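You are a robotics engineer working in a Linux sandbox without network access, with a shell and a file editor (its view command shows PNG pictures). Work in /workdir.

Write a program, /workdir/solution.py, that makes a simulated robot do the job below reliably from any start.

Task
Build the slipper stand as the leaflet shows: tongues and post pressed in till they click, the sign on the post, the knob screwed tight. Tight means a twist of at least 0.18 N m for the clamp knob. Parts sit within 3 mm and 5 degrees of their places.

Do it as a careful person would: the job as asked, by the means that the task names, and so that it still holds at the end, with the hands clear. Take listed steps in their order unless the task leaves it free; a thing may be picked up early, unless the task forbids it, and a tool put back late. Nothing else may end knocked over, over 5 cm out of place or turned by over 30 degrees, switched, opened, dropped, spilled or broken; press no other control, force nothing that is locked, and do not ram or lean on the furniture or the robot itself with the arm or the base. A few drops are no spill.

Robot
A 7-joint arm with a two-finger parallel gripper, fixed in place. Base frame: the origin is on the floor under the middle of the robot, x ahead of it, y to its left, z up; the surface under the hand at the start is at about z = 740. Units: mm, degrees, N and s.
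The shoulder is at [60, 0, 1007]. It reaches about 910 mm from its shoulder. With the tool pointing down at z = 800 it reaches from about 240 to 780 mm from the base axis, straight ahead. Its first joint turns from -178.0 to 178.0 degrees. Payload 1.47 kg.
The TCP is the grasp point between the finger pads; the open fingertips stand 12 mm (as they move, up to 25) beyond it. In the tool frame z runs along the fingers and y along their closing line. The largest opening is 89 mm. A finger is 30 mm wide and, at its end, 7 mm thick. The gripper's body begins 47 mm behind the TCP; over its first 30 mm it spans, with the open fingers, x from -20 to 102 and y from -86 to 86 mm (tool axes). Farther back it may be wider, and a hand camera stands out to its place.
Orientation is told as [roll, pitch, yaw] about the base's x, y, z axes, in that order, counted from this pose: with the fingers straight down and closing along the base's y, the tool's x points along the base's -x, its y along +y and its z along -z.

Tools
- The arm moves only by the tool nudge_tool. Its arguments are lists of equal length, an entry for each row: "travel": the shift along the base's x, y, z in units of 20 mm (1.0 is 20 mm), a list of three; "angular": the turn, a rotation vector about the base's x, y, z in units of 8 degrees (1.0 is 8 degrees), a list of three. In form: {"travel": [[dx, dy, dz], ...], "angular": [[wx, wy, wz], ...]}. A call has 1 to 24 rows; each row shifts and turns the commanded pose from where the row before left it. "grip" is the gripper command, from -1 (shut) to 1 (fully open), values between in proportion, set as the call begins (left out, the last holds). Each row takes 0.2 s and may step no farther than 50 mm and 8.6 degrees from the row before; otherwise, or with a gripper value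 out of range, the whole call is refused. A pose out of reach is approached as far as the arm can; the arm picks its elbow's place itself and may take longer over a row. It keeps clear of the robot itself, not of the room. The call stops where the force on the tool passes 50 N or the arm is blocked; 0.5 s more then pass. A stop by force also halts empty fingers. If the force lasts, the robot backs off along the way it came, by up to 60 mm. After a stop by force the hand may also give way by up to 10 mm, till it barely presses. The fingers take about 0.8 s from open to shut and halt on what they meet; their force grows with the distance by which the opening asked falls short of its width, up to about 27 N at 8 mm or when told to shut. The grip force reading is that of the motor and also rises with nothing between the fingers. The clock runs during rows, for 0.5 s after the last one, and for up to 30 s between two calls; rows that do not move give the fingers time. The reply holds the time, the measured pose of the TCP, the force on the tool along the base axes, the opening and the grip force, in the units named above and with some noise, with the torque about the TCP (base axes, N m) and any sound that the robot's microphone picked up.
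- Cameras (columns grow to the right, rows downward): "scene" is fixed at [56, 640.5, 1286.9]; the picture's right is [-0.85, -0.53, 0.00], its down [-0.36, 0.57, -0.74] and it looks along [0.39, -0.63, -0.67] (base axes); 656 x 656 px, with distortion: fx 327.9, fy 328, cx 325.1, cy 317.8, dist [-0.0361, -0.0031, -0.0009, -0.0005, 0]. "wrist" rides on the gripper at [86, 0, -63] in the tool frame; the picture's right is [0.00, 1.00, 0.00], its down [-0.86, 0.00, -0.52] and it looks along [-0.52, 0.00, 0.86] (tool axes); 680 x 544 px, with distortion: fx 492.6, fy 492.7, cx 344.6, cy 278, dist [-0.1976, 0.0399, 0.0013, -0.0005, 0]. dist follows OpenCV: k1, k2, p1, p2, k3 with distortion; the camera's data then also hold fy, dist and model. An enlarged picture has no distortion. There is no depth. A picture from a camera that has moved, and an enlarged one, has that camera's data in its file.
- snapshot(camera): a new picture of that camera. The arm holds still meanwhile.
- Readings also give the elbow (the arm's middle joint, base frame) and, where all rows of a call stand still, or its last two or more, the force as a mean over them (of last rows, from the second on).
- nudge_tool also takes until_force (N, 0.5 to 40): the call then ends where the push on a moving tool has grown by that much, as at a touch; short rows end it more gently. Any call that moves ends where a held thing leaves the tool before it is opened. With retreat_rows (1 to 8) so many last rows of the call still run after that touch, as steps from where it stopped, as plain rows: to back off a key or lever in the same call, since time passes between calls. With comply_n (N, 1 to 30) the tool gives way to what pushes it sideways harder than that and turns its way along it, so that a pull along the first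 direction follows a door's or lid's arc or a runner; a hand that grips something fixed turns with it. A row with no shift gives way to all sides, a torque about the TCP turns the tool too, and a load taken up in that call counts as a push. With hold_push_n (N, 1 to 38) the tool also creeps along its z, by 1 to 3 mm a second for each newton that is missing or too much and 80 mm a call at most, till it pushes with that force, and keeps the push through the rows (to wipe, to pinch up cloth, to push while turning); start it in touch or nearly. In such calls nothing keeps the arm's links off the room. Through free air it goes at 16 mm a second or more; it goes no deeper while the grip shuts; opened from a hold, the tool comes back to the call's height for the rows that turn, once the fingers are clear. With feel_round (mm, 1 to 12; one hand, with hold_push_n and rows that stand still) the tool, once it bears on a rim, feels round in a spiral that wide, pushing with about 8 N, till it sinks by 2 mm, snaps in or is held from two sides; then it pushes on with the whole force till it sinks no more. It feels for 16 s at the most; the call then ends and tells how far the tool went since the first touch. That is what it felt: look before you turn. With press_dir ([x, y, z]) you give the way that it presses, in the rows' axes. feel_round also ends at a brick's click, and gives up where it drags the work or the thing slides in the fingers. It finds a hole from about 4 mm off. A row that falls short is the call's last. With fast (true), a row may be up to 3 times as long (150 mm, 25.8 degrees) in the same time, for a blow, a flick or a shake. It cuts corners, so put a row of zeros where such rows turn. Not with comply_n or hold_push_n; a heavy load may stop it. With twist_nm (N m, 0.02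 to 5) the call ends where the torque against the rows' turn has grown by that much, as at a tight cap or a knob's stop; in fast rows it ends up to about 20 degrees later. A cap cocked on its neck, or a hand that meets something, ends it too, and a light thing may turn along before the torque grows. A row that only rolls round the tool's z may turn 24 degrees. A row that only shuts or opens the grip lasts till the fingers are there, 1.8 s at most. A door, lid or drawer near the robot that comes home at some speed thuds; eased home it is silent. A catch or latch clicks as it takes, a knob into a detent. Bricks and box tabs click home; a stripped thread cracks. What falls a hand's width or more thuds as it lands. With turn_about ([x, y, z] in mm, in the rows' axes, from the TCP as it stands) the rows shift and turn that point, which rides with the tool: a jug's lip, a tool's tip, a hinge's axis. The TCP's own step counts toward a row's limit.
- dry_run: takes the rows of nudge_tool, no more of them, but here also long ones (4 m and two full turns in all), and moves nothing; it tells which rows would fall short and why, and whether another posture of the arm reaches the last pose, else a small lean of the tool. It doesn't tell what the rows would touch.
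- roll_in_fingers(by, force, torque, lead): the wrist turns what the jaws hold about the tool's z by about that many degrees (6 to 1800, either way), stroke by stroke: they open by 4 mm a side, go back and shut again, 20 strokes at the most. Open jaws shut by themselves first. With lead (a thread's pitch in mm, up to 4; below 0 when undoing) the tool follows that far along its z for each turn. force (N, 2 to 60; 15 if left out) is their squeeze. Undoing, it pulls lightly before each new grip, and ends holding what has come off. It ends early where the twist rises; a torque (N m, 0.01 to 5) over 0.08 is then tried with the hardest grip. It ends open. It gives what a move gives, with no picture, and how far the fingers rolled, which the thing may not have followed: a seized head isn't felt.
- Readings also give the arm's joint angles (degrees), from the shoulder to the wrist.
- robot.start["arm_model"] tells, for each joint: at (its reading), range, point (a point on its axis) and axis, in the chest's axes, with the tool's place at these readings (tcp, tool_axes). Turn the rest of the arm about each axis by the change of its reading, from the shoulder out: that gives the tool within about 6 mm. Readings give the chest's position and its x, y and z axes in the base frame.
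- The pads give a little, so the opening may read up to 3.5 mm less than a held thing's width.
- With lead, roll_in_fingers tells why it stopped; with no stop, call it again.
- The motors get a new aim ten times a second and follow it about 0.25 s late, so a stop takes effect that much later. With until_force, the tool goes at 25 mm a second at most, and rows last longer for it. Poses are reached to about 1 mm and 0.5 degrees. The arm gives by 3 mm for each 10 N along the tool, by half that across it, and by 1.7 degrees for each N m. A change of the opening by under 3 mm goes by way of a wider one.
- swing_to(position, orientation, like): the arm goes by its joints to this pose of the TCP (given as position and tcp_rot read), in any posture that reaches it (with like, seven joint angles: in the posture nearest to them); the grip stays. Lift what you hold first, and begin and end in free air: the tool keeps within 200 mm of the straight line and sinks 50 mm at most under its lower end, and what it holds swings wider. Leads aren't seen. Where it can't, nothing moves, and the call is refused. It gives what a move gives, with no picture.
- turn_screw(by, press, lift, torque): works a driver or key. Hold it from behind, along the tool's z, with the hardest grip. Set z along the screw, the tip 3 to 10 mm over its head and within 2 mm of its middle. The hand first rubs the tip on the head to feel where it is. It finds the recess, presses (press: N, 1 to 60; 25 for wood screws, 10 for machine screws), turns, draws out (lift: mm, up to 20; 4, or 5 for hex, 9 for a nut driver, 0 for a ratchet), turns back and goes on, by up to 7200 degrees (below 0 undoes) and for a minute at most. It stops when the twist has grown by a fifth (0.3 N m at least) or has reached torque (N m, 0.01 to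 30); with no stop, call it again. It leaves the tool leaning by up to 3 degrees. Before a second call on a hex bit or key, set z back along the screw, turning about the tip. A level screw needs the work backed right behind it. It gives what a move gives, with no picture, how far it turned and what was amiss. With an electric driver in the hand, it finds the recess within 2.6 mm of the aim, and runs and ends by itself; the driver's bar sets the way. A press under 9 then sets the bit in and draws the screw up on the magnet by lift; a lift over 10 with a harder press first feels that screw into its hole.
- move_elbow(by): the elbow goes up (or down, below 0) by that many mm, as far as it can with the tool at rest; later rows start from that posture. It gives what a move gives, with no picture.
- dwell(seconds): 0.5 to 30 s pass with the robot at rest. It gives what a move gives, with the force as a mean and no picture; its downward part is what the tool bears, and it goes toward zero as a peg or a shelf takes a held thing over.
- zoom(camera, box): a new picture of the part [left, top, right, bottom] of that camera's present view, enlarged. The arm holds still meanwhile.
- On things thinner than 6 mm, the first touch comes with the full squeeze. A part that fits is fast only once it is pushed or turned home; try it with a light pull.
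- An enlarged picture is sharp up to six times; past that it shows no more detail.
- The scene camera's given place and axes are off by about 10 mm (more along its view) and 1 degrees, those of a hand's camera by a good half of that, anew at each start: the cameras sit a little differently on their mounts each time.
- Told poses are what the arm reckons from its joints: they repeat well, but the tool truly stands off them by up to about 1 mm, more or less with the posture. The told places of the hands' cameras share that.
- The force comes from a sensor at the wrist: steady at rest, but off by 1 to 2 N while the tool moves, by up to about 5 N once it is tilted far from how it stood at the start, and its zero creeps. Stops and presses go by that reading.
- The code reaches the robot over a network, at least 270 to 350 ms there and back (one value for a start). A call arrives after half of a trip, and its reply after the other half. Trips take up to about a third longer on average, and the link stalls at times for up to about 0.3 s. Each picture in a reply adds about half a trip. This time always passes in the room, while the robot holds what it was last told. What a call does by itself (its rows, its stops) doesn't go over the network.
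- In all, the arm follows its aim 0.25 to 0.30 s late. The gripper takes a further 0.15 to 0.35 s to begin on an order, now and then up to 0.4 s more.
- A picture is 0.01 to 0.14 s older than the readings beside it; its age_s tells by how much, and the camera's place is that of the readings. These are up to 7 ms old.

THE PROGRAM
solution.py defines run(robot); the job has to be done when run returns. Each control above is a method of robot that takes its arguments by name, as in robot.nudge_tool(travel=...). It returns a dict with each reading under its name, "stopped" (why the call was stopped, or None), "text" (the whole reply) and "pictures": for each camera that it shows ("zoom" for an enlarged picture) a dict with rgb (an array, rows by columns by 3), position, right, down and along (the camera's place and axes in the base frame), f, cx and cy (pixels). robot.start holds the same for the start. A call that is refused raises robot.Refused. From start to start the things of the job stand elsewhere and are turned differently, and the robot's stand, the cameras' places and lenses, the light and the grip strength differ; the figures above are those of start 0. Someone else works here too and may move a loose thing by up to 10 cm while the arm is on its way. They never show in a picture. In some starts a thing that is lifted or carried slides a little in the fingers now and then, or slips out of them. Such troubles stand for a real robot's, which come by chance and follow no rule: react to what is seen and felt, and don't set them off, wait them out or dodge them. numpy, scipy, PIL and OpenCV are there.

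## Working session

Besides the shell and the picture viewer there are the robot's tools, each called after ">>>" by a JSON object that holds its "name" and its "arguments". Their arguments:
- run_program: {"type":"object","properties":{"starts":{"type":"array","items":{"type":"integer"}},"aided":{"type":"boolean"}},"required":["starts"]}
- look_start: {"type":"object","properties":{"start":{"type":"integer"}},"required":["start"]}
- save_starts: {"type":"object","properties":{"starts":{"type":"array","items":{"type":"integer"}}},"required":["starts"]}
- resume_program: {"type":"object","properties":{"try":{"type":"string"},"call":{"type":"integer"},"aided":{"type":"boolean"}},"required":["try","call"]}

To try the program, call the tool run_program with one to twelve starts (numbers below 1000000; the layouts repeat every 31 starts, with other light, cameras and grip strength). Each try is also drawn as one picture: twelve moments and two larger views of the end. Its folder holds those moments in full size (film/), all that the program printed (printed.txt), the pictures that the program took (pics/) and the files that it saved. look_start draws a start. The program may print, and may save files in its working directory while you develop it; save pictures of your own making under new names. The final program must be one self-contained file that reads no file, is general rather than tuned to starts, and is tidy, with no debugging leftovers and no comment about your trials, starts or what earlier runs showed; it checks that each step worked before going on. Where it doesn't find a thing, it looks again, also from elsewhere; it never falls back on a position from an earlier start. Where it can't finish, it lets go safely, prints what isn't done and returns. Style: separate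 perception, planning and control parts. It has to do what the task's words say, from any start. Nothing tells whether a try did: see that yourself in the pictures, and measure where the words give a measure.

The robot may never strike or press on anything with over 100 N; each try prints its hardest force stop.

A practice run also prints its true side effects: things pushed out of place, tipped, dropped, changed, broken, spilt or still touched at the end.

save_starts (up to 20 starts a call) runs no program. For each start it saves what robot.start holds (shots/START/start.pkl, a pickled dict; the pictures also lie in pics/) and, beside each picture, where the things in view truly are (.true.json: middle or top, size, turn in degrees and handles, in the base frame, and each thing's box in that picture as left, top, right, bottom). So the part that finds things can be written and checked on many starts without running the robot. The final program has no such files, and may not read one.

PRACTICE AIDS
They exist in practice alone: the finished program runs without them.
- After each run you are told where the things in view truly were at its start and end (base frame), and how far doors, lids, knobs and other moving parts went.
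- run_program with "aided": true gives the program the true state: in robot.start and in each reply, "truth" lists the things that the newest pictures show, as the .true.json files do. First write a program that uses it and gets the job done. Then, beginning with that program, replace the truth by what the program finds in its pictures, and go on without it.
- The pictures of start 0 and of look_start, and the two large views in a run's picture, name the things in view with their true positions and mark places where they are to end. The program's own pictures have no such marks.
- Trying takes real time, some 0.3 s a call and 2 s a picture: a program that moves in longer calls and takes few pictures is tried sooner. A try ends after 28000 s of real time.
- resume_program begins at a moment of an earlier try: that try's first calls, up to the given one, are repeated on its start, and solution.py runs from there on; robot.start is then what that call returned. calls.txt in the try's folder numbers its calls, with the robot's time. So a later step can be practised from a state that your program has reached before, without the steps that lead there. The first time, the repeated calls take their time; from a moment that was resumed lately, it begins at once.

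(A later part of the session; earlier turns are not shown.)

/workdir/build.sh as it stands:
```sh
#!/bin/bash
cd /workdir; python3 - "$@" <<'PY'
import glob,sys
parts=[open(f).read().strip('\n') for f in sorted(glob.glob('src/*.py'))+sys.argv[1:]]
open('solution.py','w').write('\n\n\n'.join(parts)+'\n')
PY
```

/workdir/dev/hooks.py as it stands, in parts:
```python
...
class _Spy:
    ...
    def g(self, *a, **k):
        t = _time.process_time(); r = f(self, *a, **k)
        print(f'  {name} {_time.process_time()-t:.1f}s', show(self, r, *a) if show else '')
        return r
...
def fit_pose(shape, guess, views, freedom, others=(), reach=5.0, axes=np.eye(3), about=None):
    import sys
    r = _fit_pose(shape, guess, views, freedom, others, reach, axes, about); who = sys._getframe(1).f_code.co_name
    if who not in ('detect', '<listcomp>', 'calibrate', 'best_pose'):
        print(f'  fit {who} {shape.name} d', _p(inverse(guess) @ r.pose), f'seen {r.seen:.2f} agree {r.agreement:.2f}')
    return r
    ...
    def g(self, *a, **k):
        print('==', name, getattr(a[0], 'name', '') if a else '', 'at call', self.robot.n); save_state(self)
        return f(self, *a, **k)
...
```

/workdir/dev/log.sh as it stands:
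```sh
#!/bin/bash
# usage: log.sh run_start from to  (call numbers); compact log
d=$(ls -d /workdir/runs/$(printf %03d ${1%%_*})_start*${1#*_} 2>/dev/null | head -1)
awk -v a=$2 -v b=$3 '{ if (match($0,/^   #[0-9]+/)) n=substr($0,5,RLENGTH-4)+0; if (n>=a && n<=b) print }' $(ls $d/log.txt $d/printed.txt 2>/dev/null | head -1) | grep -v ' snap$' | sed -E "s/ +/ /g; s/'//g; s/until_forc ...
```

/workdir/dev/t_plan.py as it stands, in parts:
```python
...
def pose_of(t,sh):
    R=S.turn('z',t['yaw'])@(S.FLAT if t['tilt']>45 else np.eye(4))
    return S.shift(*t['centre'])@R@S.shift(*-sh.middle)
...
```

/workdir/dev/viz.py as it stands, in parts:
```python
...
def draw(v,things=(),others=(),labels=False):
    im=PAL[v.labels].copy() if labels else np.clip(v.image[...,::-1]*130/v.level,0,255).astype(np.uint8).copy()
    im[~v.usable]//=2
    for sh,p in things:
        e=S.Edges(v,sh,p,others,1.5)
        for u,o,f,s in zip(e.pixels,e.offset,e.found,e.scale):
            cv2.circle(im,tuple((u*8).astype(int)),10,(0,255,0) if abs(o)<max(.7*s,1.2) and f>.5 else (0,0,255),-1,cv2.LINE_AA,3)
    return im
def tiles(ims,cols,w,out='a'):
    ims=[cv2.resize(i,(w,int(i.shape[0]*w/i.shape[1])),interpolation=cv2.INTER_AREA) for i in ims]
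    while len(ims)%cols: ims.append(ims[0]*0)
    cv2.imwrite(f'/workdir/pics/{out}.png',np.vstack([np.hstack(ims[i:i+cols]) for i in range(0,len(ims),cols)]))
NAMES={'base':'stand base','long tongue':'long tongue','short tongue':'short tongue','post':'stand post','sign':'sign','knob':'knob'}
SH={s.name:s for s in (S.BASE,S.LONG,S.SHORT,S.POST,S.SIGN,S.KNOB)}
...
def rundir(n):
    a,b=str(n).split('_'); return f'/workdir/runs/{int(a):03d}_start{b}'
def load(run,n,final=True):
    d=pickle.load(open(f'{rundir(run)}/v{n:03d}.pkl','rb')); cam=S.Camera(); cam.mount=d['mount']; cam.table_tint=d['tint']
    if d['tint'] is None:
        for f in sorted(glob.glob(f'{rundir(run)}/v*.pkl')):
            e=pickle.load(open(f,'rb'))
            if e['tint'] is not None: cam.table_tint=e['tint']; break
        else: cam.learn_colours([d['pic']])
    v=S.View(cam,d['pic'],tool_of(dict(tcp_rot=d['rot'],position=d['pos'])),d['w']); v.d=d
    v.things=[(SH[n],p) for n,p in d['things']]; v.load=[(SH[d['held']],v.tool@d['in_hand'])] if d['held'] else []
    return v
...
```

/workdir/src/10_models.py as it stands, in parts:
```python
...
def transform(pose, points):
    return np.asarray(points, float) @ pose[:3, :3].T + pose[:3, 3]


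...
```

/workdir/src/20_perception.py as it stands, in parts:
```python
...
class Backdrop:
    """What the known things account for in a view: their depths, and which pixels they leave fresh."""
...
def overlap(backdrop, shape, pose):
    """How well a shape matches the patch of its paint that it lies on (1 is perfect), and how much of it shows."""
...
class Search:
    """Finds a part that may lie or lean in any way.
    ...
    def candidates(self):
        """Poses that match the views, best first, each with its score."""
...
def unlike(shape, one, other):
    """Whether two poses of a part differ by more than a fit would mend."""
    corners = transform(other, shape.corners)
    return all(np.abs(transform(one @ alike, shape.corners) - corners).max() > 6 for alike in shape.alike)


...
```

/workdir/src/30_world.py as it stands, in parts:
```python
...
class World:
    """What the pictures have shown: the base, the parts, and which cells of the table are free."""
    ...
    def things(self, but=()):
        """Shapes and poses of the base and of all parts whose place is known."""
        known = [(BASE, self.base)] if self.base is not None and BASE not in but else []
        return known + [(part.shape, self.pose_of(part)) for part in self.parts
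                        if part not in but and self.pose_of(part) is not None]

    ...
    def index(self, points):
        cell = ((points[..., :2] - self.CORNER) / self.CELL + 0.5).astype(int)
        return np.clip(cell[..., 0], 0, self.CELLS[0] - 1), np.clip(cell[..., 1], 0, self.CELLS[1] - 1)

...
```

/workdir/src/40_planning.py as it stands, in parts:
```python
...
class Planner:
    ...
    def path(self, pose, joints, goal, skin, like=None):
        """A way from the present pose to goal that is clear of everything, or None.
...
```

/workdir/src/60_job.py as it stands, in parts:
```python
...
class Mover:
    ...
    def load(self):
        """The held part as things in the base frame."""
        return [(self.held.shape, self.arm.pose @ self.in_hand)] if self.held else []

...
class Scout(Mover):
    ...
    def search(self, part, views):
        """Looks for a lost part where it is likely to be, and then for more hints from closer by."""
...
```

```bash
cd /workdir; cat > dev/quiet.py <<'EOF'
import builtins
_log = open('log.txt', 'w'); _setbacks = []
def print(*a, **k):
    builtins.print(*a, file=_log, flush=True)
    if a and isinstance(a[0], str):
        if a[0].startswith('setback'): _setbacks.append(a[0])
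        if a[0].startswith(('not done', 'the stand')): builtins.print(a[0][:50], '; slips', sum('slipped' in s for s in _setbacks), 'other', sum('slipped' not in s for s in _setbacks))
EOF
cat > dev/ev.sh <<'EOF'
#!/bin/bash
# usage: ev.sh run_start [from to]; events only
d=/workdir/runs/$(printf %03d ${1%%_*})_start${1#*_}
awk -v a=${2:-0} -v b=${3:-99999} '{ if (match($0,/^   #[0-9]+/)) n=substr($0,5,RLENGTH-4)+0; if (n>=a && n<=b) { if ($0 ~ /^setback/) print "[" n "] " $0; else if ($0 ~ /DROP|INSPECT|^ +survey|clearing|NOTE/) print } }' $d/log.txt | sed -E "s/ +/ /g; s/setback while [^:]*: //; s/\.0([],])/\1/g; s/\. /  /g; s/ +/ /g; s/ tongue//g; s/ out of the fingers//; s/ None up None//; s/INSPECT/I/; s/survey [0-9.]+s/sv/; s/'//g" | cut -c1-150
EOF
chmod +x dev/ev.sh; dev/ev.sh 21_155 0 760; echo; dev/ev.sh 21_158 0 480
```

```text
 DROP 135 post [532 -45 933.]
[139] the post slipped
 sv [post, sign]
 I 165 post True at [622 -52 749.] true ([624, -51, 749], 90, 2.0) tilt 90 up [ 0 -1 0.]
 I 168 sign False at [ 850 -142 761.] true ([470, -52, 758], 0, 390.0) tilt
 I 211 sign False at [ 377 -460 760.] true ([470, -52, 758], 0, 418.2) tilt
 I 213 sign False at [ 449 -458 797.] true ([470, -52, 758], 0, 408.3) tilt
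 DROP 281 short [630 60 860.]
[285] the short slipped
 sv [short, sign]
 I 313 short False at [650 23 816.] true ([650, 64, 827], 25, 42.5) tilt
 I 363 short False at [650 23 816.] true ([650, 64, 827], 25, 42.5) tilt
 I 365 sign False at [ 858 -167 759.] true ([470, -52, 758], 0, 404.7) tilt
 I 405 sign False at [ 507 -460 760.] true ([470, -52, 758], 0, 410.0) tilt
 I 407 sign False at [ 420 -459 762.] true ([470, -52, 758], 0, 410.2) tilt
 I 409 sign False at [ 330 -461 759.] true ([470, -52, 758], 0, 432.5) tilt
[420] the fingers missed the short
 sv [short, short, sign]
 I 437 short False at [801 280 746.] true ([802, 280, 746], 90, 1.2) tilt
 I 449 short True at [800 280 745.] true ([802, 280, 746], 90, 2.5) tilt 92 up [ 0.04 -1 -0.03]
 I 463 short False at [650 23 816.] true ([650, 64, 827], 25, 42.5) tilt
 I 515 short False at [650 23 816.] true ([650, 64, 827], 25, 42.5) tilt
 I 517 sign False at [ 851 -168 761.] true ([470, -52, 758], 0, 398.2) tilt
 I 519 sign False at [860 -89 780.] true ([470, -52, 758], 0, 392.7) tilt
 I 559 sign False at [868 -79 766.] true ([470, -52, 758], 0, 399.3) tilt
 DROP 570 short [642 303 801.]
[574] the short slipped
 sv [short, short, sign]
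 I 599 short True at [619 301 746.] true ([622, 302, 746], 90, 2.7) tilt 90 up [-0 1 0.]
 I 614 short False at [650 23 816.] true ([650, 64, 827], 25, 42.5) tilt
 I 664 short False at [650 23 816.] true ([650, 64, 827], 25, 42.5) tilt
 I 666 sign False at [ 848 -143 763.] true ([470, -52, 758], 0, 388.7) tilt
 I 668 sign False at [ 927 -123 771.] true ([470, -52, 758], 0, 462.4) tilt
 I 707 sign False at [ 459 -460 760.] true ([470, -52, 758], 0, 408.5) tilt
 I 709 sign False at [ 364 -460 760.] true ([470, -52, 758], 0, 421.2) tilt
 I 712 sign False at [ 659 -454 762.] true ([470, -52, 758], 0, 444.3) tilt
 DROP 738 short [588 176 865.]
[742] the short slipped
 sv [short, short, sign]

 DROP 61 long [692 152 891.]
[65] the long slipped
 sv [long]
 I 93 long True at [610 198 776.] true ([609, 198, 772], 90, 3.7) tilt 91 up [-0.29 -0.96 -0.02]
[104] the fingers missed the long
 sv [long]
 I 129 long True at [603 180 771.] true ([602, 181, 772], 90, 1.5) tilt 90 up [-0 -1 -0.]
 DROP 179 long [546 92 912.]
[183] the long slipped
 sv [long]
 I 209 long False at [607 48 786.] true ([608, 50, 772], 90, 14.0) tilt
 I 255 long False at [643 43 802.] true ([608, 50, 772], 90, 46.2) tilt
[255] no long is to be seen
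 sv [long]
 I 280 long True at [610 49 771.] true ([608, 50, 772], 90, 1.9) tilt 90 up [-0 -1 -0.]
 DROP 377 short [608 157 837.]
[432] the sign is no longer where it was
 sv [sign]
 I 451 sign True at [843 -37 796.] true ([470, 107, 758], 0, 401.6) tilt 79 up [-0.87 -0.46 0.2 ]
 clearing 1.3s None
[451] there is no way to take the sign
 sv [sign]
 I 470 sign True at [841 -50 797.] true ([470, 107, 758], 0, 405.1) tilt 83 up [-0.95 -0.3 0.12]
[472] the sign is no longer where it was
```

```bash
cd /workdir; dev/ev.sh 21_160 0 780; echo; dev/ev.sh 21_157 500 900 | grep -v ' sv '; echo; dev/ev.sh 21_180 0 300 | grep -v ' sv '
```

```text
[68] the long is no longer where it was
 sv [long]
 I 93 long True at [597 292 747.] true ([597, 290, 746], 90, 1.7) tilt 90 up [ 0 -1 0.]
 DROP 120 long [481 100 962.]
[124] the long slipped
 sv [long]
 I 143 long False at [639 434 830.] true ([613, 93, 840], 0, 342.3) tilt
 I 156 long False at [476 98 855.] true ([490, 85, 850], 10, 19.1) tilt
 I 197 long False at [495 74 856.] true ([490, 85, 850], 10, 13.7) tilt
[197] no long is to be seen
 sv [long]
 I 215 long False at [643 430 830.] true ([613, 93, 840], 0, 338.2) tilt
 I 226 long False at [494 97 853.] true ([490, 85, 850], 10, 12.9) tilt
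 I 271 long False at [503 83 852.] true ([490, 85, 850], 10, 13.5) tilt
[271] no long is to be seen
 sv [long]
 I 289 long False at [643 433 827.] true ([613, 93, 840], 0, 341.5) tilt
 I 302 long False at [475 96 855.] true ([490, 85, 850], 10, 19.1) tilt
 I 344 long True at [494 87 850.] true ([490, 85, 850], 10, 5.0) tilt 9 up [-0.04 0.15 0.99]
[386] the long does not click in
 DROP 398 long [ 485 1 1093.]
[402] the long slipped
 sv [long]
 I 424 long True at [374 -66 747.] true ([374, -68, 746], 90, 1.8) tilt 90 up [ 0 -1 -0.]
 DROP 452 long [481 99 962.]
[456] the long slipped
 sv [long]
 I 482 long True at [537 239 747.] true ([537, 237, 746], 90, 2.3) tilt 90 up [-0 -1 -0.]
[590] the short slipped
 sv [short]
 I 617 short True at [ 678 -274 747.] true ([678, -276, 746], 90, 1.9) tilt 90 up [-0 -1 -0.]
 DROP 626 short [ 612 -272 781.]
[630] the short slipped
 sv [short]
 I 655 short True at [ 611 -274 747.] true ([611, -275, 746], 90, 1.5) tilt 90 up [ 0 -1 -0.]
 DROP 703 knob [706 266 865.]
[707] the knob slipped
 sv [knob]
 I 733 knob False at [ 166 -374 758.] true ([687, 266, 754], 74, 825.5) tilt
 I 778 knob False at [ 171 -129 758.] true ([687, 266, 754], 74, 649.7) tilt
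 I 778 knob False at [185 -21 757.] true None tilt
[778] no knob is to be seen

 I 516 short True at [550 215 747.] true ([547, 216, 746], 90, 2.9) tilt 90 up [-0.04 -1 -0.01]
 DROP 564 sign [ 500 -83 1055.]
[568] the sign slipped
 I 594 sign True at [503 -60 761.] true ([501, -58, 752], 90, 9.6) tilt 159 up [ 0.01 0.36 -0.93]
 clearing 1.2s None
[594] there is no way to take the sign
 I 618 sign True at [504 -60 754.] true ([501, -58, 752], 90, 4.1) tilt 90 up [0 1 0.]
[632] something is in the way under the sign
 DROP 637 sign [ 409 -273 1114.]
[641] the sign slipped
 I 657 sign False at [ 812 -301 759.] true ([352, -318, 752], 90, 460.3) tilt
 I 659 sign False at [ 808 -213 798.] true ([352, -318, 752], 90, 470.0) tilt
 I 699 sign False at [711 613 795.] true None tilt
 I 701 sign False at [660 522 801.] true ([352, -318, 752], 90, 895.8) tilt
 I 717 sign True at [570 488 779.] true ([352, -318, 752], 90, 835.6) tilt 91 up [-0.4 0.92 -0.01]
 clearing 0.6s None
[717] there is no way to take the sign
 I 733 sign False at [ 812 -300 760.] true ([352, -318, 752], 90, 460.4) tilt
 I 735 sign False at [ 802 -219 799.] true ([352, -318, 752], 90, 462.9) tilt
 I 787 sign True at [ 353 -321 760.] true ([352, -318, 752], 90, 8.6) tilt 180 up [ 0 0 -1.]
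[796] the fingers missed the sign
 I 813 sign False at [ 812 -288 759.] true ([352, -318, 752], 90, 461.0) tilt
 I 824 sign True at [ 354 -320 760.] true ([352, -318, 752], 90, 8.6) tilt 180 up [ 0 -0 -1.]
[827] the sign is no longer where it was
 I 844 sign False at [ 812 -299 759.] true ([352, -318, 752], 90, 460.5) tilt
 I 846 sign False at [ 803 -208 801.] true ([352, -318, 752], 90, 466.7) tilt
 I 886 sign False at [729 657 798.] true None tilt
[886] no sign is to be seen

 DROP 55 long [ 687 -267 1141.]
[59] the long slipped
 I 88 long True at [ 724 -249 771.] true ([726, -249, 771], 98, 2.0) tilt 98 up [-0.13 -0.98 -0.14]
 I 102 post True at [1073 -379 758.] true ([755, -210, 749], 90, 360.2) tilt 88 up [-0.85 -0.53 0.04]
[110] the long slipped
 I 138 long True at [ 656 -401 746.] true ([657, -401, 746], 90, 1.2) tilt 90 up [-0 -1 -0.]
 clearing 4.7s None
[181] there is no way to take the long
 I 207 long True at [ 576 -279 774.] true ([578, -280, 774], 107, 2.1) tilt 107 up [ 0.07 -0.96 -0.29]
 DROP 235 long [ 684 -135 921.]
[239] the long slipped
 I 268 long True at [ 725 -248 771.] true ([726, -247, 771], 97, 1.4) tilt 98 up [-0.14 -0.98 -0.14]
 clearing 4.2s None
[268] there is no way to take the long
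 I 295 long True at [ 725 -248 772.] true ([726, -247, 771], 97, 1.7) tilt 97 up [-0.18 -0.98 -0.13]
 clearing 4.4s None
[295] there is no way to take the long
```

```bash
cd /workdir; cat > dev/slips.py <<'EOF'
import re,sys,glob
for d in sorted(sum((glob.glob(f'/workdir/runs/{int(a):03d}_start*') for a in sys.argv[1:]),[])):
    try: L=open(d+'/log.txt').read().split('\n')
    except: continue
    out=[]; t0=None; grips=0; drop=False; p0=None; held=0; slides=[]
    for i,l in enumerate(L):
        m=re.match(r'   #(\d+) (\w+) (\{.*?\})? ?t: (\S+) (\[.*?\])',l)
        if 'DROP' in l: drop=True
        if not m: continue
        w=float(re.search(r' w: (\S+)',l)[1]); t=float(m[4]); p=eval(m[5])
        if m[3] and "'grip': -1.0" in m[3] and w>8: t0=t; p0=p; grips+=1; drop=False; n0=int(m[1]); continue
        if t0 and m[3] and 'grip' in m[3]: held+=t-t0; t0=None
        if t0 and (w<4.5 or 'left the tool' in l):
            out.append(f'#{m[1]} {t-t0:.0f}s c{int(m[1])-n0} z{p[2]-p0[2]:.0f} d{((p[0]-p0[0])**2+(p[1]-p0[1])**2)**.5:.0f}'); held+=t-t0; t0=None
    print(d[-12:],grips,f'{held:.0f}s',' | '.join(out))
EOF
python3 dev/slips.py 16 19 20 21
```

```text
/019_start40 10 166s 
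/019_start41 7 216s 
/019_start42 11 539s 
/019_start43 13 215s #38 2s c1 z30 d0 | #133 2s c1 z30 d1 | #325 4s c2 z201 d197
/019_start45 2 31s 
/019_start46 14 766s 
020_start128 13 233s #78 6s c2 z150 d0 | #174 5s c2 z60 d0
020_start132 14 212s #75 2s c1 z28 d0 | #111 3s c1 z30 d1 | #245 2s c1 z26 d0
020_start133 14 247s #137 3s c1 z30 d0 | #214 9s c5 z35 d45 | #270 6s c2 z34 d53
020_start153 11 215s 
021_start155 20 538s 
021_start156 23 355s #158 6s c2 z150 d60 | #247 13s c6 z62 d285 | #288 7s c4 z35 d61 | #572 8s c3 z98 d142 | #630 6s c2 z36 d56
021_start157 24 305s #346 5s c2 z205 d57 | #396 3s c1 z30 d0 | #433 2s c1 z30 d0
021_start158 13 226s 
021_start160 17 359s #589 3s c1 z30 d0
021_start162 24 418s 
021_start165 22 343s #78 10s c5 z17 d126
021_start167 14 189s 
021_start168 27 631s #110 6s c2 z151 d61 | #398 3s c1 z30 d0 | #813 6s c2 z208 d1
021_start177 13 183s #220 6s c2 z200 d67 | #276 5s c2 z36 d121
021_start179 24 314s #139 5s c2 z110 d3 | #174 7s c3 z70 d79 | #287 6s c2 z222 d33 | #341 3s c1 z30 d0 | #508 2s c1 z30 d0
021_start180 7 98s #109 3s c1 z30 d1
```

```bash
cd /workdir; f() { echo "== $1"; dev/ev.sh "$@" | grep -v ' sv \[[a-z]*\]$' | grep -v -E 'slipped$' | grep -v -E 'True at .*, [0-3]\.[0-9]\) tilt (89|90|91) '; }; f 21_156; f 21_162; f 21_165 0 100; f 21_167 0 730; f 21_168 280 930; f 21_177 0 480
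```

```text
== 21_156
 DROP 59 long [ 684 -162 922.]
 I 89 long True at [ 594 -165 775.] true ([593, -166, 772], 90, 3.3) tilt 94 up [ 0.02 -1 -0.06]
 DROP 100 long [ 667 -212 905.]
 I 130 long True at [ 680 -186 790.] true ([679, -187, 791], 86, 1.6) tilt 86 up [-1 -0 0.07]
 DROP 199 long [ 684 -162 962.]
 I 233 long True at [ 741 -261 760.] true ([740, -261, 757], 97, 2.8) tilt 97 up [ 0.32 -0.94 -0.13]
 clearing 4.5s None
[340] there is no way to take the long
 I 370 long True at [ 741 -261 760.] true ([740, -261, 757], 97, 2.9) tilt 97 up [ 0.29 -0.95 -0.12]
 DROP 381 long [ 607 -273 1031.]
 I 410 long True at [ 608 -269 761.] true ([608, -269, 762], 99, 1.6) tilt 99 up [ 0.14 -0.98 -0.16]
 DROP 421 long [ 523 -235 908.]
 DROP 520 short [ 574 -347 786.]
 I 600 short True at [ 678 -244 760.] true ([678, -244, 760], 80, 0.6) tilt 80 up [-0.42 0.89 0.17]
== 21_162
 DROP 73 long [ 579 -351 811.]
 sv [long, short]
 I 117 short False at [ 633 -363 806.] true ([612, -360, 746], 90, 64.0) tilt
 I 166 short False at [ 624 -353 798.] true ([612, -360, 746], 90, 54.3) tilt
 DROP 176 long [ 529 -312 814.]
 sv [long, short]
 DROP 246 long [ 667 -128 864.]
 sv [long, post]
 I 276 long False at [ 670 -127 842.] true ([750, -138, 797], 72, 92.7) tilt
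 I 291 long True at [ 745 -137 801.] true ([750, -138, 797], 72, 5.9) tilt 74 up [-0.43 -0.86 0.27]
 I 305 post True at [754 -29 752.] true ([755, -61, 749], 90, 32.2) tilt 91 up [-0 -1 -0.01]
[314] the fingers missed the long
 sv [long, post]
 I 341 long True at [ 730 -131 769.] true ([731, -132, 769], 97, 1.9) tilt 97 up [-0.07 -0.99 -0.13]
 I 356 post False at [733 2 856.] true ([755, -60, 749], 90, 125.3) tilt
 I 407 post True at [1034 -322 793.] true ([755, -60, 749], 90, 385.4) tilt 114 up [-0.84 -0.36 -0.41]
 clearing 4.9s None
[447] there is no way to take the post
 DROP 496 post [634 -56 930.]
[529] the base is no longer where it was
 DROP 543 post [ 450 56 1102.]
 DROP 596 post [519 40 918.]
[666] the fingers missed the short
 DROP 767 short [ 585 -117 839.]
 I 819 knob True at [492 2 753.] true ([493, 0, 754], 0, 2.1) tilt 2 up [-0.02 0.03 1 ]
== 21_165
[77] something is in the way under the long
== 21_167
 DROP 58 long [520 -62 890.]
 DROP 99 long [472 -62 847.]
 I 128 long False at [502 -36 841.] true ([462, -53, 772], 90, 81.3) tilt
 I 183 long False at [502 -36 841.] true ([462, -53, 772], 90, 81.3) tilt
 I 195 long False at [461 -54 773.] true ([462, -53, 772], 90, 1.8) tilt
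[232] no long is to be seen
 DROP 267 long [ 399 -134 979.]
 I 293 long False at [ 366 -101 780.] true ([405, -151, 772], 90, 63.9) tilt
 I 305 long False at [ 399 -172 813.] true ([405, -151, 772], 90, 45.9) tilt
 I 353 long False at [ 377 -189 852.] true ([405, -151, 772], 90, 93.2) tilt
 I 365 long False at [ 406 -129 791.] true ([405, -151, 772], 90, 29.2) tilt
[365] no long is to be seen
 I 391 long False at [ 385 -128 842.] true ([405, -151, 772], 90, 76.8) tilt
 DROP 485 post [ 810 -85 1011.]
 DROP 634 post [380 201 820.]
 I 664 post False at [ 472 -116 778.] true ([109, 206, 55], 90, 870.7) tilt
 I 678 post False at [420 -45 795.] true ([109, 206, 55], 90, 841.0) tilt
 I 689 post False at [ 353 -102 781.] true ([109, 206, 55], 90, 825.2) tilt
 I 727 post False at [ 857 -421 832.] true ([109, 206, 55], 90, 1246.9) tilt
 I 727 post False at [ 958 -419 765.] true None tilt
 I 727 post False at [ 923 -478 829.] true None tilt
[727] no post is to be seen
== 21_168
 DROP 288 post [ 402 -337 802.]
[325] the fingers missed the post
 DROP 434 short [ 518 -376 781.]
 DROP 476 short [ 423 -281 1015.]
 DROP 514 short [ 457 -204 806.]
[592] the fingers missed the short
[657] the base is no longer where it was
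[698] the base is no longer where it was
[742] the base is no longer where it was
 clearing 0.9s None
[779] there is no way to take the short
[871] the base is no longer where it was
[872] there is no way to an outlook
[873] there is no way to an outlook
[914] the base is no longer where it was
== 21_177
 DROP 38 long [ 620 -246 809.]
 DROP 96 long [628 209 786.]
 DROP 135 long [553 188 800.]
[183] there is no clear path
[184] there is no way to an outlook
[185] there is no way to an outlook
[186] there is no way to an outlook
[187] there is no way to an outlook
[188] there is no way to an outlook
[198] the arm fell short: the held thing left the tool; the commanded pose is now the measured one
 DROP 390 sign [ 500 -288 927.]
 I 410 sign False at [ 804 -230 767.] true ([503, -278, 758], 0, 305.4) tilt
 I 451 sign True at [522 625 767.] true ([503, -278, 758], 0, 902.8) tilt 87 up [-0.16 -0.99 0.06]
 clearing 0.7s None
[451] there is no way to take the sign
 I 468 sign False at [ 806 -234 763.] true ([503, -278, 758], 0, 306.1) tilt
 I 472 sign True at [ 807 -241 762.] true ([503, -278, 758], 0, 306.0) tilt 173 up [-0.07 -0.09 -0.99]
 clearing 0.5s None
[472] there is no way to take the sign
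```

```bash
cd /workdir; dev/ev.sh 21_177 130 200; dev/log.sh 21_177 168 198 170 | grep -v -E "swing|survey" | head -50
```

```text
 DROP 135 long [553 188 800.]
[139] the long slipped
 sv [long]
 I 164 long True at [550 188 746.] true ([551, 188, 746], 90, 0.9) tilt 90 up [ 0 -1 -0.]
[183] there is no clear path
[184] there is no way to an outlook
[185] there is no way to an outlook
[186] there is no way to an outlook
[187] there is no way to an outlook
[188] there is no way to an outlook
[198] the arm fell short: the held thing left the tool; the commanded pose is now the measured one
 fit sight long tongue d [ 0.4 0. 0.3 -0. -0.01 0. ] seen 0.81 agree 0.99
 #169 n4 [583.1, 167.7, 797.6] [0.1, 48.0, -30.6] mf: [-0.15, 1.05, 0.37] w: 78.5 q: [0.6, 63.2, 10.2, 54.0, 19.3, 101.9, -143.7] 
 #170 n9 {uf: 5} [583.1, 167.6, 767.4] [0.0, 48.0, -30.1] mf: [-0.18, 0.99, 0.5] w: 78.5 q: [0.9, 66.7, 10.2, 52.7, 18.5, 100.3, -144.9] 
 #171 n1 {grip: -1.0} [583.2, 167.6, 767.6] [0.1, 48.0, -30.0] mf: [-0.24, 1.02, 0.58] w: 52.1 q: [0.9, 66.6, 10.2, 52.7, 18.5, 100.3, -144.9] 
 #172 n8 {uf: 12} [582.7, 167.9, 797.7] [0.1, 48.0, -30.0] mf: [-0.14, 1.01, -0.07] w: 52.1 q: [0.5, 63.5, 10.8, 53.5, 18.6, 102.3, -143.7] 
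== plug at call 172
 #173 n5 [582.9, 167.6, 867.6] [0.1, 48.0, -30.0] mf: [-0.39, 1.08, 0.04] w: 52.1 q: [-0.4, 58.7, 12.2, 51.2, 19.1, 108.8, -140.3] 
 fit feel_out long tongue d [-2.15 0.4 0.64 -0.62 0.51 1.02] seen 0.64 agree 0.98
 fit check_base base d [ 0.26 0.34 -0.31 0.01 0. 0.01] seen 0.39 agree 0.90
 #178 n5 {uf: 8} [604.0, -46.9, 899.8] [-0.9, -42.4, 142.7] mf: [-0.04, 1.0, -0.27] w: 52.1 q: [-13.1, 59.8, -1.4, 40.0, 19.9, 118.5, 27.0] 
 fit feel_out long tongue d [-0.04 -0.06 0.14 -0.04 -0.05 -0.19] seen 0.64 agree 1.00
 fit check_base base d [ 0.37 -0.17 -0.12 0. 0. -0.07] seen 0.45 agree 0.78
 #180 n12 {uf: 6.0} [602.8, -45.7, 878.6] [-0.7, -42.4, 142.5] force: [1.0, 0.7, 0.5] w: 52.1 q: [-12.6, 59.2, -1.7, 44.5, 19.6, 115.0, 25.8] heard: snap STOPPED
 #181 n1 {grip: 0.53} [602.7, -45.7, 879.2] [-0.7, -42.4, 142.5] mf: [0.17, 0.86, 0.29] w: 68.0 q: [-12.6, 59.1, -1.7, 44.6, 19.6, 115.0, 25.8] 
 #182 n6 [612.0, -53.5, 893.6] [-0.8, -42.3, 142.5] force: [-0.4, 0.7, -0.4] w: 68.0 q: [-17.3, 69.2, 13.9, 24.8, 8.7, 123.6, 32.4] out of reach, approached as far as the
== mount post at call 182
 taking 0.7s (array([ 0. , -20.89, 128.56, -102.8 , 102.8 , 39.46]), np.float64(50.0), np.float64(1.81), None)
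 #183 n1 {grip: 0.12} [611.5, -53.4, 893.5] [-0.8, -42.4, 142.5] mf: [0.03, 0.92, 0.32] w: 50.2 q: [-17.3, 69.2, 13.9, 24.8, 8.7, 123.7, 32.4] 
setback while mounting the post: there is no clear path
== recover at call 183
 #184 n8 {uf: 15} [610.9, -52.5, 898.6] [-0.8, -42.4, 142.5] force: [1.2, 2.4, 0.1] w: 50.5 q: [-18.5, 68.3, 18.6, 26.2, 5.3, 123.3, 33.7] out of reach, approached as far
setback while mounting the post: there is no way to an outlook
== recover at call 184
 #185 n8 {uf: 15} [610.8, -52.7, 906.2] [-0.7, -42.1, 142.2] force: [4.2, 2.8, -3.0] w: 51.5 q: [-18.2, 68.7, 18.7, 24.1, 5.3, 124.7, 34.2] out of reach, approached as fa
setback while mounting the post: there is no way to an outlook
== recover at call 185
 #186 n8 {uf: 15} [608.3, -52.9, 913.6] [-0.8, -42.3, 142.5] force: [0.2, 1.0, -0.5] w: 52.1 q: [-18.0, 69.1, 19.0, 22.2, 5.2, 126.4, 34.4] out of reach, approached as fa
setback while mounting the post: there is no way to an outlook
== recover at call 186
 #187 n8 {uf: 15} [607.2, -53.2, 918.6] [-0.9, -42.3, 142.1] force: [-0.2, 0.6, -0.7] w: 52.1 q: [-20.4, 66.4, 24.3, 27.3, 1.7, 124.3, 36.0] out of reach, approached as f
setback while mounting the post: there is no way to an outlook
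== recover at call 187
 #188 n8 {uf: 15} [605.7, -52.0, 925.8] [-0.9, -42.3, 142.1] force: [0.3, 0.5, -0.3] w: 52.1 q: [-20.4, 65.6, 24.4, 27.8, 1.9, 124.6, 36.2] out of reach, approached as fa
setback while mounting the post: there is no way to an outlook
== recover at call 188
 #189 n8 {uf: 15} [604.7, -51.6, 934.6] [-0.9, -42.2, 142.1] force: [-0.2, 1.0, -0.6] w: 52.1 q: [-19.3, 67.4, 24.1, 22.6, 2.1, 127.6, 36.7] out of reach, approached as f
 #190 n6 [544.9, -46.7, 1004.5] [-0.8, -42.3, 142.2] mf: [-0.25, 0.77, -0.45] w: 52.1 q: [-30.6, 40.3, 27.3, 61.0, 6.5, 117.7, 35.8] 
setback while mounting the post: the arm fell short: the held thing left the tool; the commanded pose is now the measured one
== recover at call 198
```

```bash
cd /workdir; grep -n -E "force on the tool passed|passes|blocked|50 N" runs/021_start168/log.txt | cut -c1-330; dev/ev.sh 21_168 514 700; grep -E "fit check_base" runs/021_start168/log.txt | tail -12 | cut -c1-120; python3 -c "
import pickle; print(pickle.load(open('shots/0/start.pkl','rb'))['arm_model']['range'])"
```

```text
1158:   #872 nudge8 {'until_force': 15} t: 2066.9 [584.7, -3.6, 943.4] [-2.5, -44.3, 1.8] force: [15.3, 18.5, 25.7] w: 44.0 g: 27.7 q: [-13.1, -2.4, 20.5, 145.3, 39.0, -9.1, 146.0] stops so far: 1, the hardest at 53 N stopped in row 1: the force on the tool passed its limit at 53 N (the readings are from after the stop); the com
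 DROP 514 short [ 457 -204 806.]
[518] the short slipped
 sv [short]
 I 542 short True at [ 438 -174 746.] true ([438, -173, 746], 90, 1.3) tilt 90 up [ 0 -1 -0.]
[592] the fingers missed the short
 sv [short]
 I 618 short True at [562 166 742.] true ([562, 166, 746], 90, 3.8) tilt 90 up [-0.04 -1 -0 ]
[657] the base is no longer where it was
 sv []
[698] the base is no longer where it was
  fit check_base base d [-1.59 -0.13 -0.06 -0.    0.    0.08] seen 0.38 agree 0.35
  fit check_base base d [-2.61 -2.19 -0.43 -0.    0.01  0.06] seen 0.35 agree 0.95
  fit check_base base d [ 1.86 -1.01 -0.45  0.   -0.    0.04] seen 0.43 agree 0.77
  fit check_base base d [-1.35  1.4  -0.03 -0.    0.   -0.04] seen 0.38 agree 0.78
  fit check_base base d [-0.17 -0.16 -0.03 -0.    0.   -0.14] seen 0.42 agree 0.19
  fit check_base base d [-0.18  0.16 -0.16 -0.    0.    0.02] seen 0.30 agree 1.00
  fit check_base base d [ 0.23 -0.22  0.08  0.   -0.    0.07] seen 0.35 agree 0.58
  fit check_base base d [-0.41  0.06  0.03 -0.   -0.    0.1 ] seen 0.38 agree 0.36
  fit check_base base d [ 1.13 -0.09 -0.17 -0.    0.01 -0.15] seen 0.30 agree 1.00
  fit check_base base d [-0.33  0.02  0.03  0.   -0.   -0.01] seen 0.36 agree 0.20
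  fit check_base base d [-2.31 -1.98 -0.57 -0.01  0.01  0.06] seen 0.35 agree 0.97
  fit check_base base d [-0.05  0.07  0.02  0.   -0.   -0.03] seen 0.32 agree 0.40
[[-175.0, 175.0], [-116.0, 118.0], [-175.0, 175.0], [-3.0, 181.0], [-175.0, 175.0], [-95.0, 178.0], [-175.0, 175.0]]
```

```bash
cd /workdir; dev/log.sh 21_168 568 592 175 | grep -v -E "swing" | head -30; echo ....; dev/log.sh 21_168 645 658 175;  echo ....; dev/log.sh 21_168 862 873 175
```

```text
 #568 n11 [422.0, -274.0, 1047.1] [0.1, 54.0, 43.4] mf: [-0.56, -0.3, 0.18] w: 44.0 q: [-11.5, 12.1, -2.9, 99.5, -43.5, 100.6, 126.7] 
 #574 n7 [549.0, 68.5, 905.1] [-0.2, -35.7, -5.1] mf: [-0.28, -0.31, 0.01] w: 44.0 q: [12.2, -3.2, -9.0, 144.1, -56.8, 6.6, -116.9] 
 fit feel_out short tongue d [-1.16 -0.91 -4.75 -0.56 0.06 1.2 ] seen 0.80 agree 0.95
 fit check_base base d [-2.42 -1.95 -0.93 -0. 0.01 -0. ] seen 0.41 agree 0.98
 #576 n5 {uf: 8} [547.1, 70.6, 879.2] [0.5, -36.6, -5.9] mf: [-0.33, -0.49, 0.14] w: 44.0 q: [10.5, 1.3, -9.0, 141.5, -78.8, 3.9, -95.1] 
 fit feel_out short tongue d [-0.29 -0.59 -0.14 -0.3 -0.04 0.18] seen 0.81 agree 0.93
 fit check_base base d [-0.23 0.22 -0.34 -0.01 0.01 -0.01] seen 0.38 agree 0.96
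 #578 n12 {uf: 6.0} [548.5, 70.1, 857.2] [0.3, -36.6, -5.7] force: [0.9, -0.1, -2.1] w: 44.0 q: [10.6, 5.6, -9.4, 138.3, -94.0, 3.1, -79.9] heard: snap STOPPED
 #579 n1 {grip: 0.35} [549.3, 70.3, 858.2] [0.3, -36.6, -5.8] mf: [0.17, -0.29, -0.55] w: 60.1 q: [10.6, 5.5, -9.5, 138.3, -93.1, 3.1, -80.8] 
 #580 n6 [516.1, 73.0, 901.8] [0.3, -36.6, -5.8] mf: [-0.29, -0.7, 0.58] w: 60.1 q: [12.5, -8.3, -9.1, 149.2, -67.2, 6.8, -106.2] 
== mount short tongue at call 580
 taking 4.0s (array([ 0. , -22.23, 127.23, -58.11, -58.11, -75.73]), np.float64(47.10), np.float64(8.36), array([566.48, 181.61, 745.86, -87.11, -26.63, 26.63]))
 #581 n1 {grip: 0.06} [516.2, 73.0, 901.8] [0.3, -36.6, -6.3] mf: [-0.19, -0.67, 0.68] w: 46.8 q: [12.5, -8.3, -8.8, 149.1, -67.4, 7.2, -105.5] 
 #582 n4 [516.2, 73.3, 932.6] [0.0, -36.8, -6.0] mf: [-0.06, -0.27, 0.75] w: 46.8 q: [17.1, -13.7, -11.1, 150.1, -53.8, 11.7, -118.4] 
 #586 n9 [641.0, 160.9, 812.8] [0.0, 15.0, 178.0] mf: [-0.23, -0.15, 0.51] w: 46.8 q: [15.9, 28.3, 0.4, 110.5, -10.6, 27.3, 27.0] 
 fit sight short tongue d [ 0.81 0. -1.51 0. -0.38 0. ] seen 0.65 agree 0.74
 #588 n4 [639.6, 160.7, 797.5] [0.0, 15.1, 178.5] mf: [-0.47, -0.57, 0.44] w: 46.8 q: [15.9, 29.8, 0.3, 111.1, -10.9, 25.0, 26.9] 
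 #589 n9 {uf: 5} [639.4, 161.3, 767.8] [0.0, 15.1, 178.5] mf: [-0.31, -0.49, 0.63] w: 46.8 q: [16.4, 33.5, -0.5, 111.0, -11.6, 21.5, 27.8] 
 #590 n1 {grip: -1.0} [639.0, 161.1, 767.9] [0.2, 14.7, 178.6] mf: [-0.3, -0.48, 0.84] w: 0.0 q: [16.4, 33.5, -0.4, 110.7, -11.5, 22.2, 27.7] stopped in row 1: the held thing 
 #591 n1 {grip: 0.06} [639.1, 161.0, 768.0] [0.2, 14.7, 178.6] mf: [-0.47, -0.36, 0.44] w: 46.3 q: [16.4, 33.5, -0.5, 110.7, -11.5, 22.2, 27.7] 
 #592 n6 [639.7, 160.7, 813.2] [0.2, 14.7, 178.6] mf: [-0.35, -0.7, 0.33] w: 46.8 q: [15.8, 28.1, 0.5, 110.6, -10.5, 27.7, 26.4] 
setback while mounting the short tongue: the fingers missed the short tongue
== recover at call 592
....
 #645 n9 {uf: 5} [523.7, 269.1, 766.9] [0.0, 53.9, 144.6] mf: [-0.4, -0.02, 0.91] w: 69.6 q: [48.5, 34.3, -1.6, 115.9, -75.3, 55.0, 143.1] 
 #646 n1 {grip: -1.0} [523.6, 269.0, 766.9] [0.0, 53.9, 144.6] mf: [-0.5, -0.2, 0.94] w: 44.0 q: [48.5, 34.2, -1.6, 115.9, -75.3, 55.0, 143.1] 
 #647 n8 {uf: 12} [523.9, 268.9, 796.4] [0.0, 53.9, 144.6] mf: [-0.18, -0.45, 0.69] w: 44.0 q: [48.2, 29.9, -1.2, 117.3, -73.5, 56.1, 139.8] 
== plug at call 647
 #648 n6 [524.0, 268.8, 917.1] [0.0, 53.9, 144.6] mf: [-0.48, -0.59, 0.24] w: 44.0 q: [47.5, 15.0, 0.6, 118.4, -65.7, 62.0, 125.1] 
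 #649 swing0 [477.7, 162.0, 890.1] [-13.1, -0.1, 77.3] force: [-0.1, -0.2, -0.1] w: 44.0 q: [21.0, -4.4, 2.5, 138.9, -12.9, 35.6, 136.1] 
 #650 swing0 [478.6, -55.9, 935.2] [-0.3, -36.0, -4.9] force: [-0.4, -0.8, 0.1] w: 44.0 q: [-24.5, -24.1, 23.8, 159.5, 42.3, 8.9, 145.5] 
 #651 n5 [537.2, -62.3, 904.8] [0.2, -36.0, -5.1] mf: [-0.41, -0.51, 0.01] w: 44.0 q: [-24.3, -5.6, 23.8, 149.8, 41.5, -0.8, 143.4] 
 fit feel_out short tongue d [-0.76 -0.76 -1.12 -0.64 -0.31 1.41] seen 0.79 agree 0.96
 fit check_base base d [-2.74 -2.01 -0.66 -0.01 0. 0.12] seen 0.34 agree 0.97
 #653 n5 {uf: 8} [538.5, -59.6, 881.3] [0.3, -37.2, -6.2] mf: [-0.97, -0.51, 0.0] w: 44.0 q: [-16.3, 1.7, 21.7, 142.5, 84.5, -7.2, 104.5] 
 #654 n4 {uf: 8} [532.4, -61.6, 871.3] [0.9, -36.0, -7.2] mf: [-0.98, -0.44, 1.58] w: 44.0 q: [-16.6, 2.5, 21.7, 142.3, 88.1, -7.0, 101.4] STOPPED
 #655 n4 [531.2, -61.2, 877.5] [0.9, -35.7, -7.1] mf: [-0.04, -0.44, 0.19] w: 44.0 q: [-16.7, -0.2, 20.6, 147.1, 67.4, -5.9, 121.7] 
 #656 n4 {uf: 8} [538.9, -59.5, 884.5] [0.1, -37.2, -6.2] mf: [-0.55, -0.7, 0.07] w: 44.0 q: [-16.7, 0.7, 21.8, 144.5, 75.3, -7.2, 113.8] 
 fit feel_out short tongue d [-0.16 2.1 -1.53 -0.65 0.22 -0.31] seen 0.74 agree 0.48
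 fit feel_out short tongue d [ 4.75 -4.89 4.23 6.4 -2.66 -1.29] seen 0.65 agree 0.42
 fit feel_out short tongue d [ 2.92 8.16 -5.44 7.25 -0.51 -2.83] seen 0.77 agree 0.78
 fit feel_out short tongue d [-2.18 -5.34 1.62 -2.65 1.39 -0.18] seen 0.69 agree 0.34
 fit feel_out short tongue d [ 3.49 10.77 -1.28 2.97 -1.38 -1.54] seen 0.82 agree 0.55
 fit feel_out short tongue d [-4.67 -7.18 -0.2 -4.11 2.78 -0.03] seen 0.65 agree 0.30
 fit check_base base d [-1.59 -0.13 -0.06 -0. 0. 0.08] seen 0.38 agree 0.35
setback while mounting the short tongue: the base is no longer where it was
== recover at call 657
 #658 n8 {uf: 15} [535.3, -60.5, 938.1] [0.1, -36.5, -6.3] mf: [-0.32, -0.63, 0.34] w: 44.0 q: [-27.7, -12.2, 24.9, 150.4, 29.5, 4.8, 156.1] 
....
 #862 swing0 [570.5, -180.4, 914.0] [-36.1, -0.2, 134.1] force: [-0.2, -0.7, 0.0] w: 44.0 q: [-35.9, 12.2, 5.5, 117.3, 45.9, 50.2, -14.8] 
 #863 swing0 [567.2, -136.4, 897.5] [-25.4, -16.2, 89.6] force: [-0.3, -0.8, 0.0] w: 44.0 q: [-25.8, 6.2, 5.2, 128.3, 43.1, 33.3, 39.3] 
 #864 swing0 [554.4, -97.1, 893.3] [-16.0, -25.2, 43.6] force: [-0.1, -0.7, 0.2] w: 44.0 q: [-17.9, 0.2, 7.3, 139.8, 39.7, 15.4, 93.2] 
 #865 swing0 [535.7, -60.0, 904.6] [0.2, -36.2, -5.0] force: [-0.4, -0.1, 0.0] w: 44.0 q: [-16.5, -5.7, 15.8, 150.8, 37.5, -1.7, 146.8] 
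 fit feel_out short tongue d [-0.02 3.48 -1.49 1.77 -0.19 0.33] seen 0.78 agree 0.94
 fit check_base base d [ 1.13 -0.09 -0.17 -0. 0.01 -0.15] seen 0.30 agree 1.00
 #867 n5 {uf: 8} [539.4, -57.8, 880.9] [-0.1, -34.6, -4.7] mf: [-0.39, -0.58, 0.15] w: 44.0 q: [-16.0, -1.0, 15.9, 149.7, 37.6, -4.1, 146.4] 
 #868 n4 {uf: 8} [530.1, -69.6, 871.1] [0.1, -33.5, -6.1] force: [0.2, -0.2, 1.6] w: 44.4 q: [-15.8, -0.4, 15.1, 150.0, 43.1, -4.0, 141.5] STOPPED
 #869 n4 [521.7, -76.9, 870.5] [0.6, -32.3, -7.1] mf: [-0.05, -0.35, -0.07] w: 44.4 q: [-18.1, -2.0, 15.5, 151.4, 38.8, -2.3, 145.3] 
 #870 n5 {uf: 8} [553.0, -41.0, 901.3] [0.7, -37.3, -3.7] mf: [-0.43, -1.01, 0.24] w: 43.5 q: [-13.7, -1.9, 16.7, 147.5, 45.2, -4.0, 140.5] 
 fit feel_out short tongue d [ 0.22 -3.14 1.57 0.05 -0.21 0.12] seen 0.68 agree 0.36
 fit feel_out short tongue d [ -0.09 -12.83 8.27 -5.54 0.04 -0.44] seen 0.64 agree 0.47
 fit feel_out short tongue d [ 3.23 -19.77 9.54 -9.87 -1.9 -0.38] seen 0.63 agree 0.48
 fit feel_out short tongue d [ 0.24 1.5 0.5 4.77 -0.36 0.37] seen 0.63 agree 0.28
 fit feel_out short tongue d [ 2.2 -0.87 -0.02 -0.95 -1.26 -0.08] seen 0.69 agree 0.32
 fit feel_out short tongue d [-0.51 1.06 -1.14 -2.03 0.42 -0.26] seen 0.65 agree 0.16
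 fit check_base base d [-0.33 0.02 0.03 0. -0. -0.01] seen 0.36 agree 0.20
setback while mounting the short tongue: the base is no longer where it was
== recover at call 871
 #872 n8 {uf: 15} [584.7, -3.6, 943.4] [-2.5, -44.3, 1.8] force: [15.3, 18.5, 25.7] w: 44.0 q: [-13.1, -2.4, 20.5, 145.3, 39.0, -9.1, 146.0] stops so far: 1, the hardest at 53
setback while mounting the short tongue: there is no way to an outlook
== recover at call 872
 #873 n8 {uf: 15} [579.7, -12.1, 997.4] [-3.5, -44.6, 1.6] mf: [-0.22, -0.44, -0.09] w: 44.0 q: [-38.6, -13.8, 42.6, 143.4, 38.8, 3.3, 148.9] stops so far: 1, the hardest at 5
setback while mounting the short tongue: there is no way to an outlook
== recover at call 873
```

```bash
cd /workdir; cat > dev/cases.py <<'EOF'
from viz import *
import re,os,time
def world_at(run,n,cells=True):
    d=pickle.load(open(f'{rundir(run)}/v{n:03d}.pkl','rb')); w=S.World(d['level']); w.base=d['base']
    for p,(pose,seat) in zip(w.parts,d['parts']): p.pose,p.seat=pose,seat
    ss=sorted(int(os.path.basename(f)[1:-4]) for f in glob.glob(rundir(run)+'/s*.pkl'))
    first=pickle.load(open(f'{rundir(run)}/s{ss[0]:03d}.pkl','rb'))['cells']
    w.cells=pickle.load(open(f'{rundir(run)}/s{max([s for s in ss if s<=n]+ss[:1]):03d}.pkl','rb'))['cells']
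    w.clutter=np.isin(first,(w.UNSEEN,w.TAKEN))
    return w
def events(run):
    snaps=[]; out=[]
    for l in open(rundir(run)+'/log.txt'):
        m=re.match(r'   #(\d+) snap',l)
        if m: snaps.append(int(m[1]))
        elif l.startswith('  survey'): out.append(('survey',run,snaps[-6:],eval(l[l.index('['):]))); snaps=[]
        elif l.startswith('  inspect'):
            m=re.match(r"  inspect \S+ \('(.*?)', array\(\[(.*?)\]\), (\w+)",l); out.append(('inspect',run,snaps[-4:],m[1],np.array(eval(m[2])),m[3]=='True')); snaps=[]
        elif l.startswith('=='): snaps=[]
    return out
def true_loose(views,w,name):
    T={}
    for v in views:
        for t in v.d['truth'] or ():
            if NAMES[name] in t['name']: T[tuple(t['centre'])]=t
    known=[S.transform(w.pose_of(p),p.shape.middle) for p in w.parts if p.shape.name==name and w.pose_of(p) is not None]
    return [t for t in T.values() if all(np.linalg.norm(k-t['centre'])>8 for k in known)]
def inspect_case(run,n):
    e=next(e for e in events(run) if e[0]=='inspect' and e[2] and e[2][-1]>=n-3)
    V=[load(run,k) for k in e[2]]; w=world_at(run,e[2][-1]); return e,V,w
EOF
cat > dev/t_one.py <<'EOF'
from cases import *
ims=[]
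for a in sys.argv[1:]:
    run,n=a.split(':'); e,V,w=inspect_case(run,int(n)); sh=SH[e[3]]; print(a,e[2:],[(t['centre'],t['tilt']) for t in true_loose(V,w,e[3])])
    B=[S.Backdrop(v,w.things()) for v in V]; se=S.Search(sh,B,w); c=se.candidates(); g=[]
    for s,p in c:
        if all(S.unlike(sh,p,o) for _,o in g) and len(g)<3: g.append((s,p))
    for s,p in g:
        f=S.fit_pose(sh,p,V,S.FREELY,w.things(),reach=3.); print('   ',round(s,2),S.transform(f.pose,sh.middle).round(),f.pose[2,:3],'ag %.2f'%f.agreement,[tuple(np.round(S.overlap(b,sh,f.pose),2).tolist()) for b in B])
    ims+=[draw(v,[(sh,g[0][1])],w.things()) for v in V]+[np.zeros_like(V[0].image,np.uint8)]*(4-len(V))
tiles(ims,4,400)
EOF
./build.sh; cd dev; python3 t_one.py 21_158:209 21_167:195 21_160:156 21_155:313
```

```text
21_158:209 ([201, 204, 207, 209], 'long tongue', array([607.,  48., 786.]), False) [([608.0, 50.0, 772.0], 90)]
    0.41 [627.  42. 789.] [-0.88 -0.47  0.02] ag 0.21 [(0.59, 1.0), (0.81, 1.0), (0.73, 1.0), (0.76, 1.0)]
    0.4 [624.  36. 792.] [-1.   -0.08 -0.02] ag 0.21 [(0.68, 1.0), (0.69, 1.0), (0.65, 0.97), (0.6, 0.95)]
    0.39 [637.  38. 854.] [ 0.19  0.18 -0.97] ag 0.19 [(0.36, 0.66), (0.56, 0.67), (0.23, 0.44), (0.79, 1.0)]
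21_167:195 ([187, 190, 193, 195], 'long tongue', array([461., -54., 773.]), False) [([462.0, -53.0, 772.0], 90)]
    0.52 [457. -53. 853.] [ 0.33  0.23 -0.92] ag 0.16 [(0.73, 0.52), (0.36, 0.54), (0.55, 0.44), (0.73, 0.88)]
    0.52 [457. -50. 853.] [ 0.38  0.22 -0.9 ] ag 0.16 [(0.71, 0.51), (0.35, 0.54), (0.59, 0.48), (0.71, 0.88)]
    0.52 [456. -53. 851.] [ 0.39  0.22 -0.89] ag 0.14 [(0.71, 0.59), (0.37, 0.52), (0.59, 0.47), (0.7, 0.86)]
21_160:156 ([146, 149, 152, 156], 'long tongue', array([476.,  98., 855.]), False) [([490.0, 85.0, 850.0], 10)]
    0.24 [662. 426. 830.] [ 0.18  0.02 -0.98] ag 0.26 [(0.0, 0.0), (0.0, 0.0), (0.0, 0.0), (0.61, 0.11)]
    0.22 [493.  89. 853.] [-0.07  0.14  0.99] ag 0.22 [(0.74, 0.99), (0.58, 0.97), (0.88, 0.81), (0.85, 0.99)]
    0.21 [505.  86. 855.] [0.18 0.13 0.98] ag 0.16 [(0.66, 1.0), (0.53, 0.97), (0.76, 0.82), (0.79, 0.99)]
21_155:313 ([303, 306, 310, 313], 'short tongue', array([650.,  23., 816.]), False) [([650.0, 64.0, 827.0], 25)]
    0.51 [665.  78. 828.] [-0.33 -0.18 -0.93] ag 0.15 [(0.59, 0.72), (0.71, 0.65), (0.53, 0.75), (0.65, 0.73)]
    0.5 [666.  76. 827.] [-0.39 -0.13 -0.91] ag 0.16 [(0.68, 0.72), (0.64, 0.71), (0.59, 0.71), (0.61, 0.7)]
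    0.49 [670.  81. 829.] [-0.27 -0.11 -0.96] ag 0.21 [(0.68, 0.68), (0.59, 0.63), (0.49, 0.65), (0.56, 0.64)]
```

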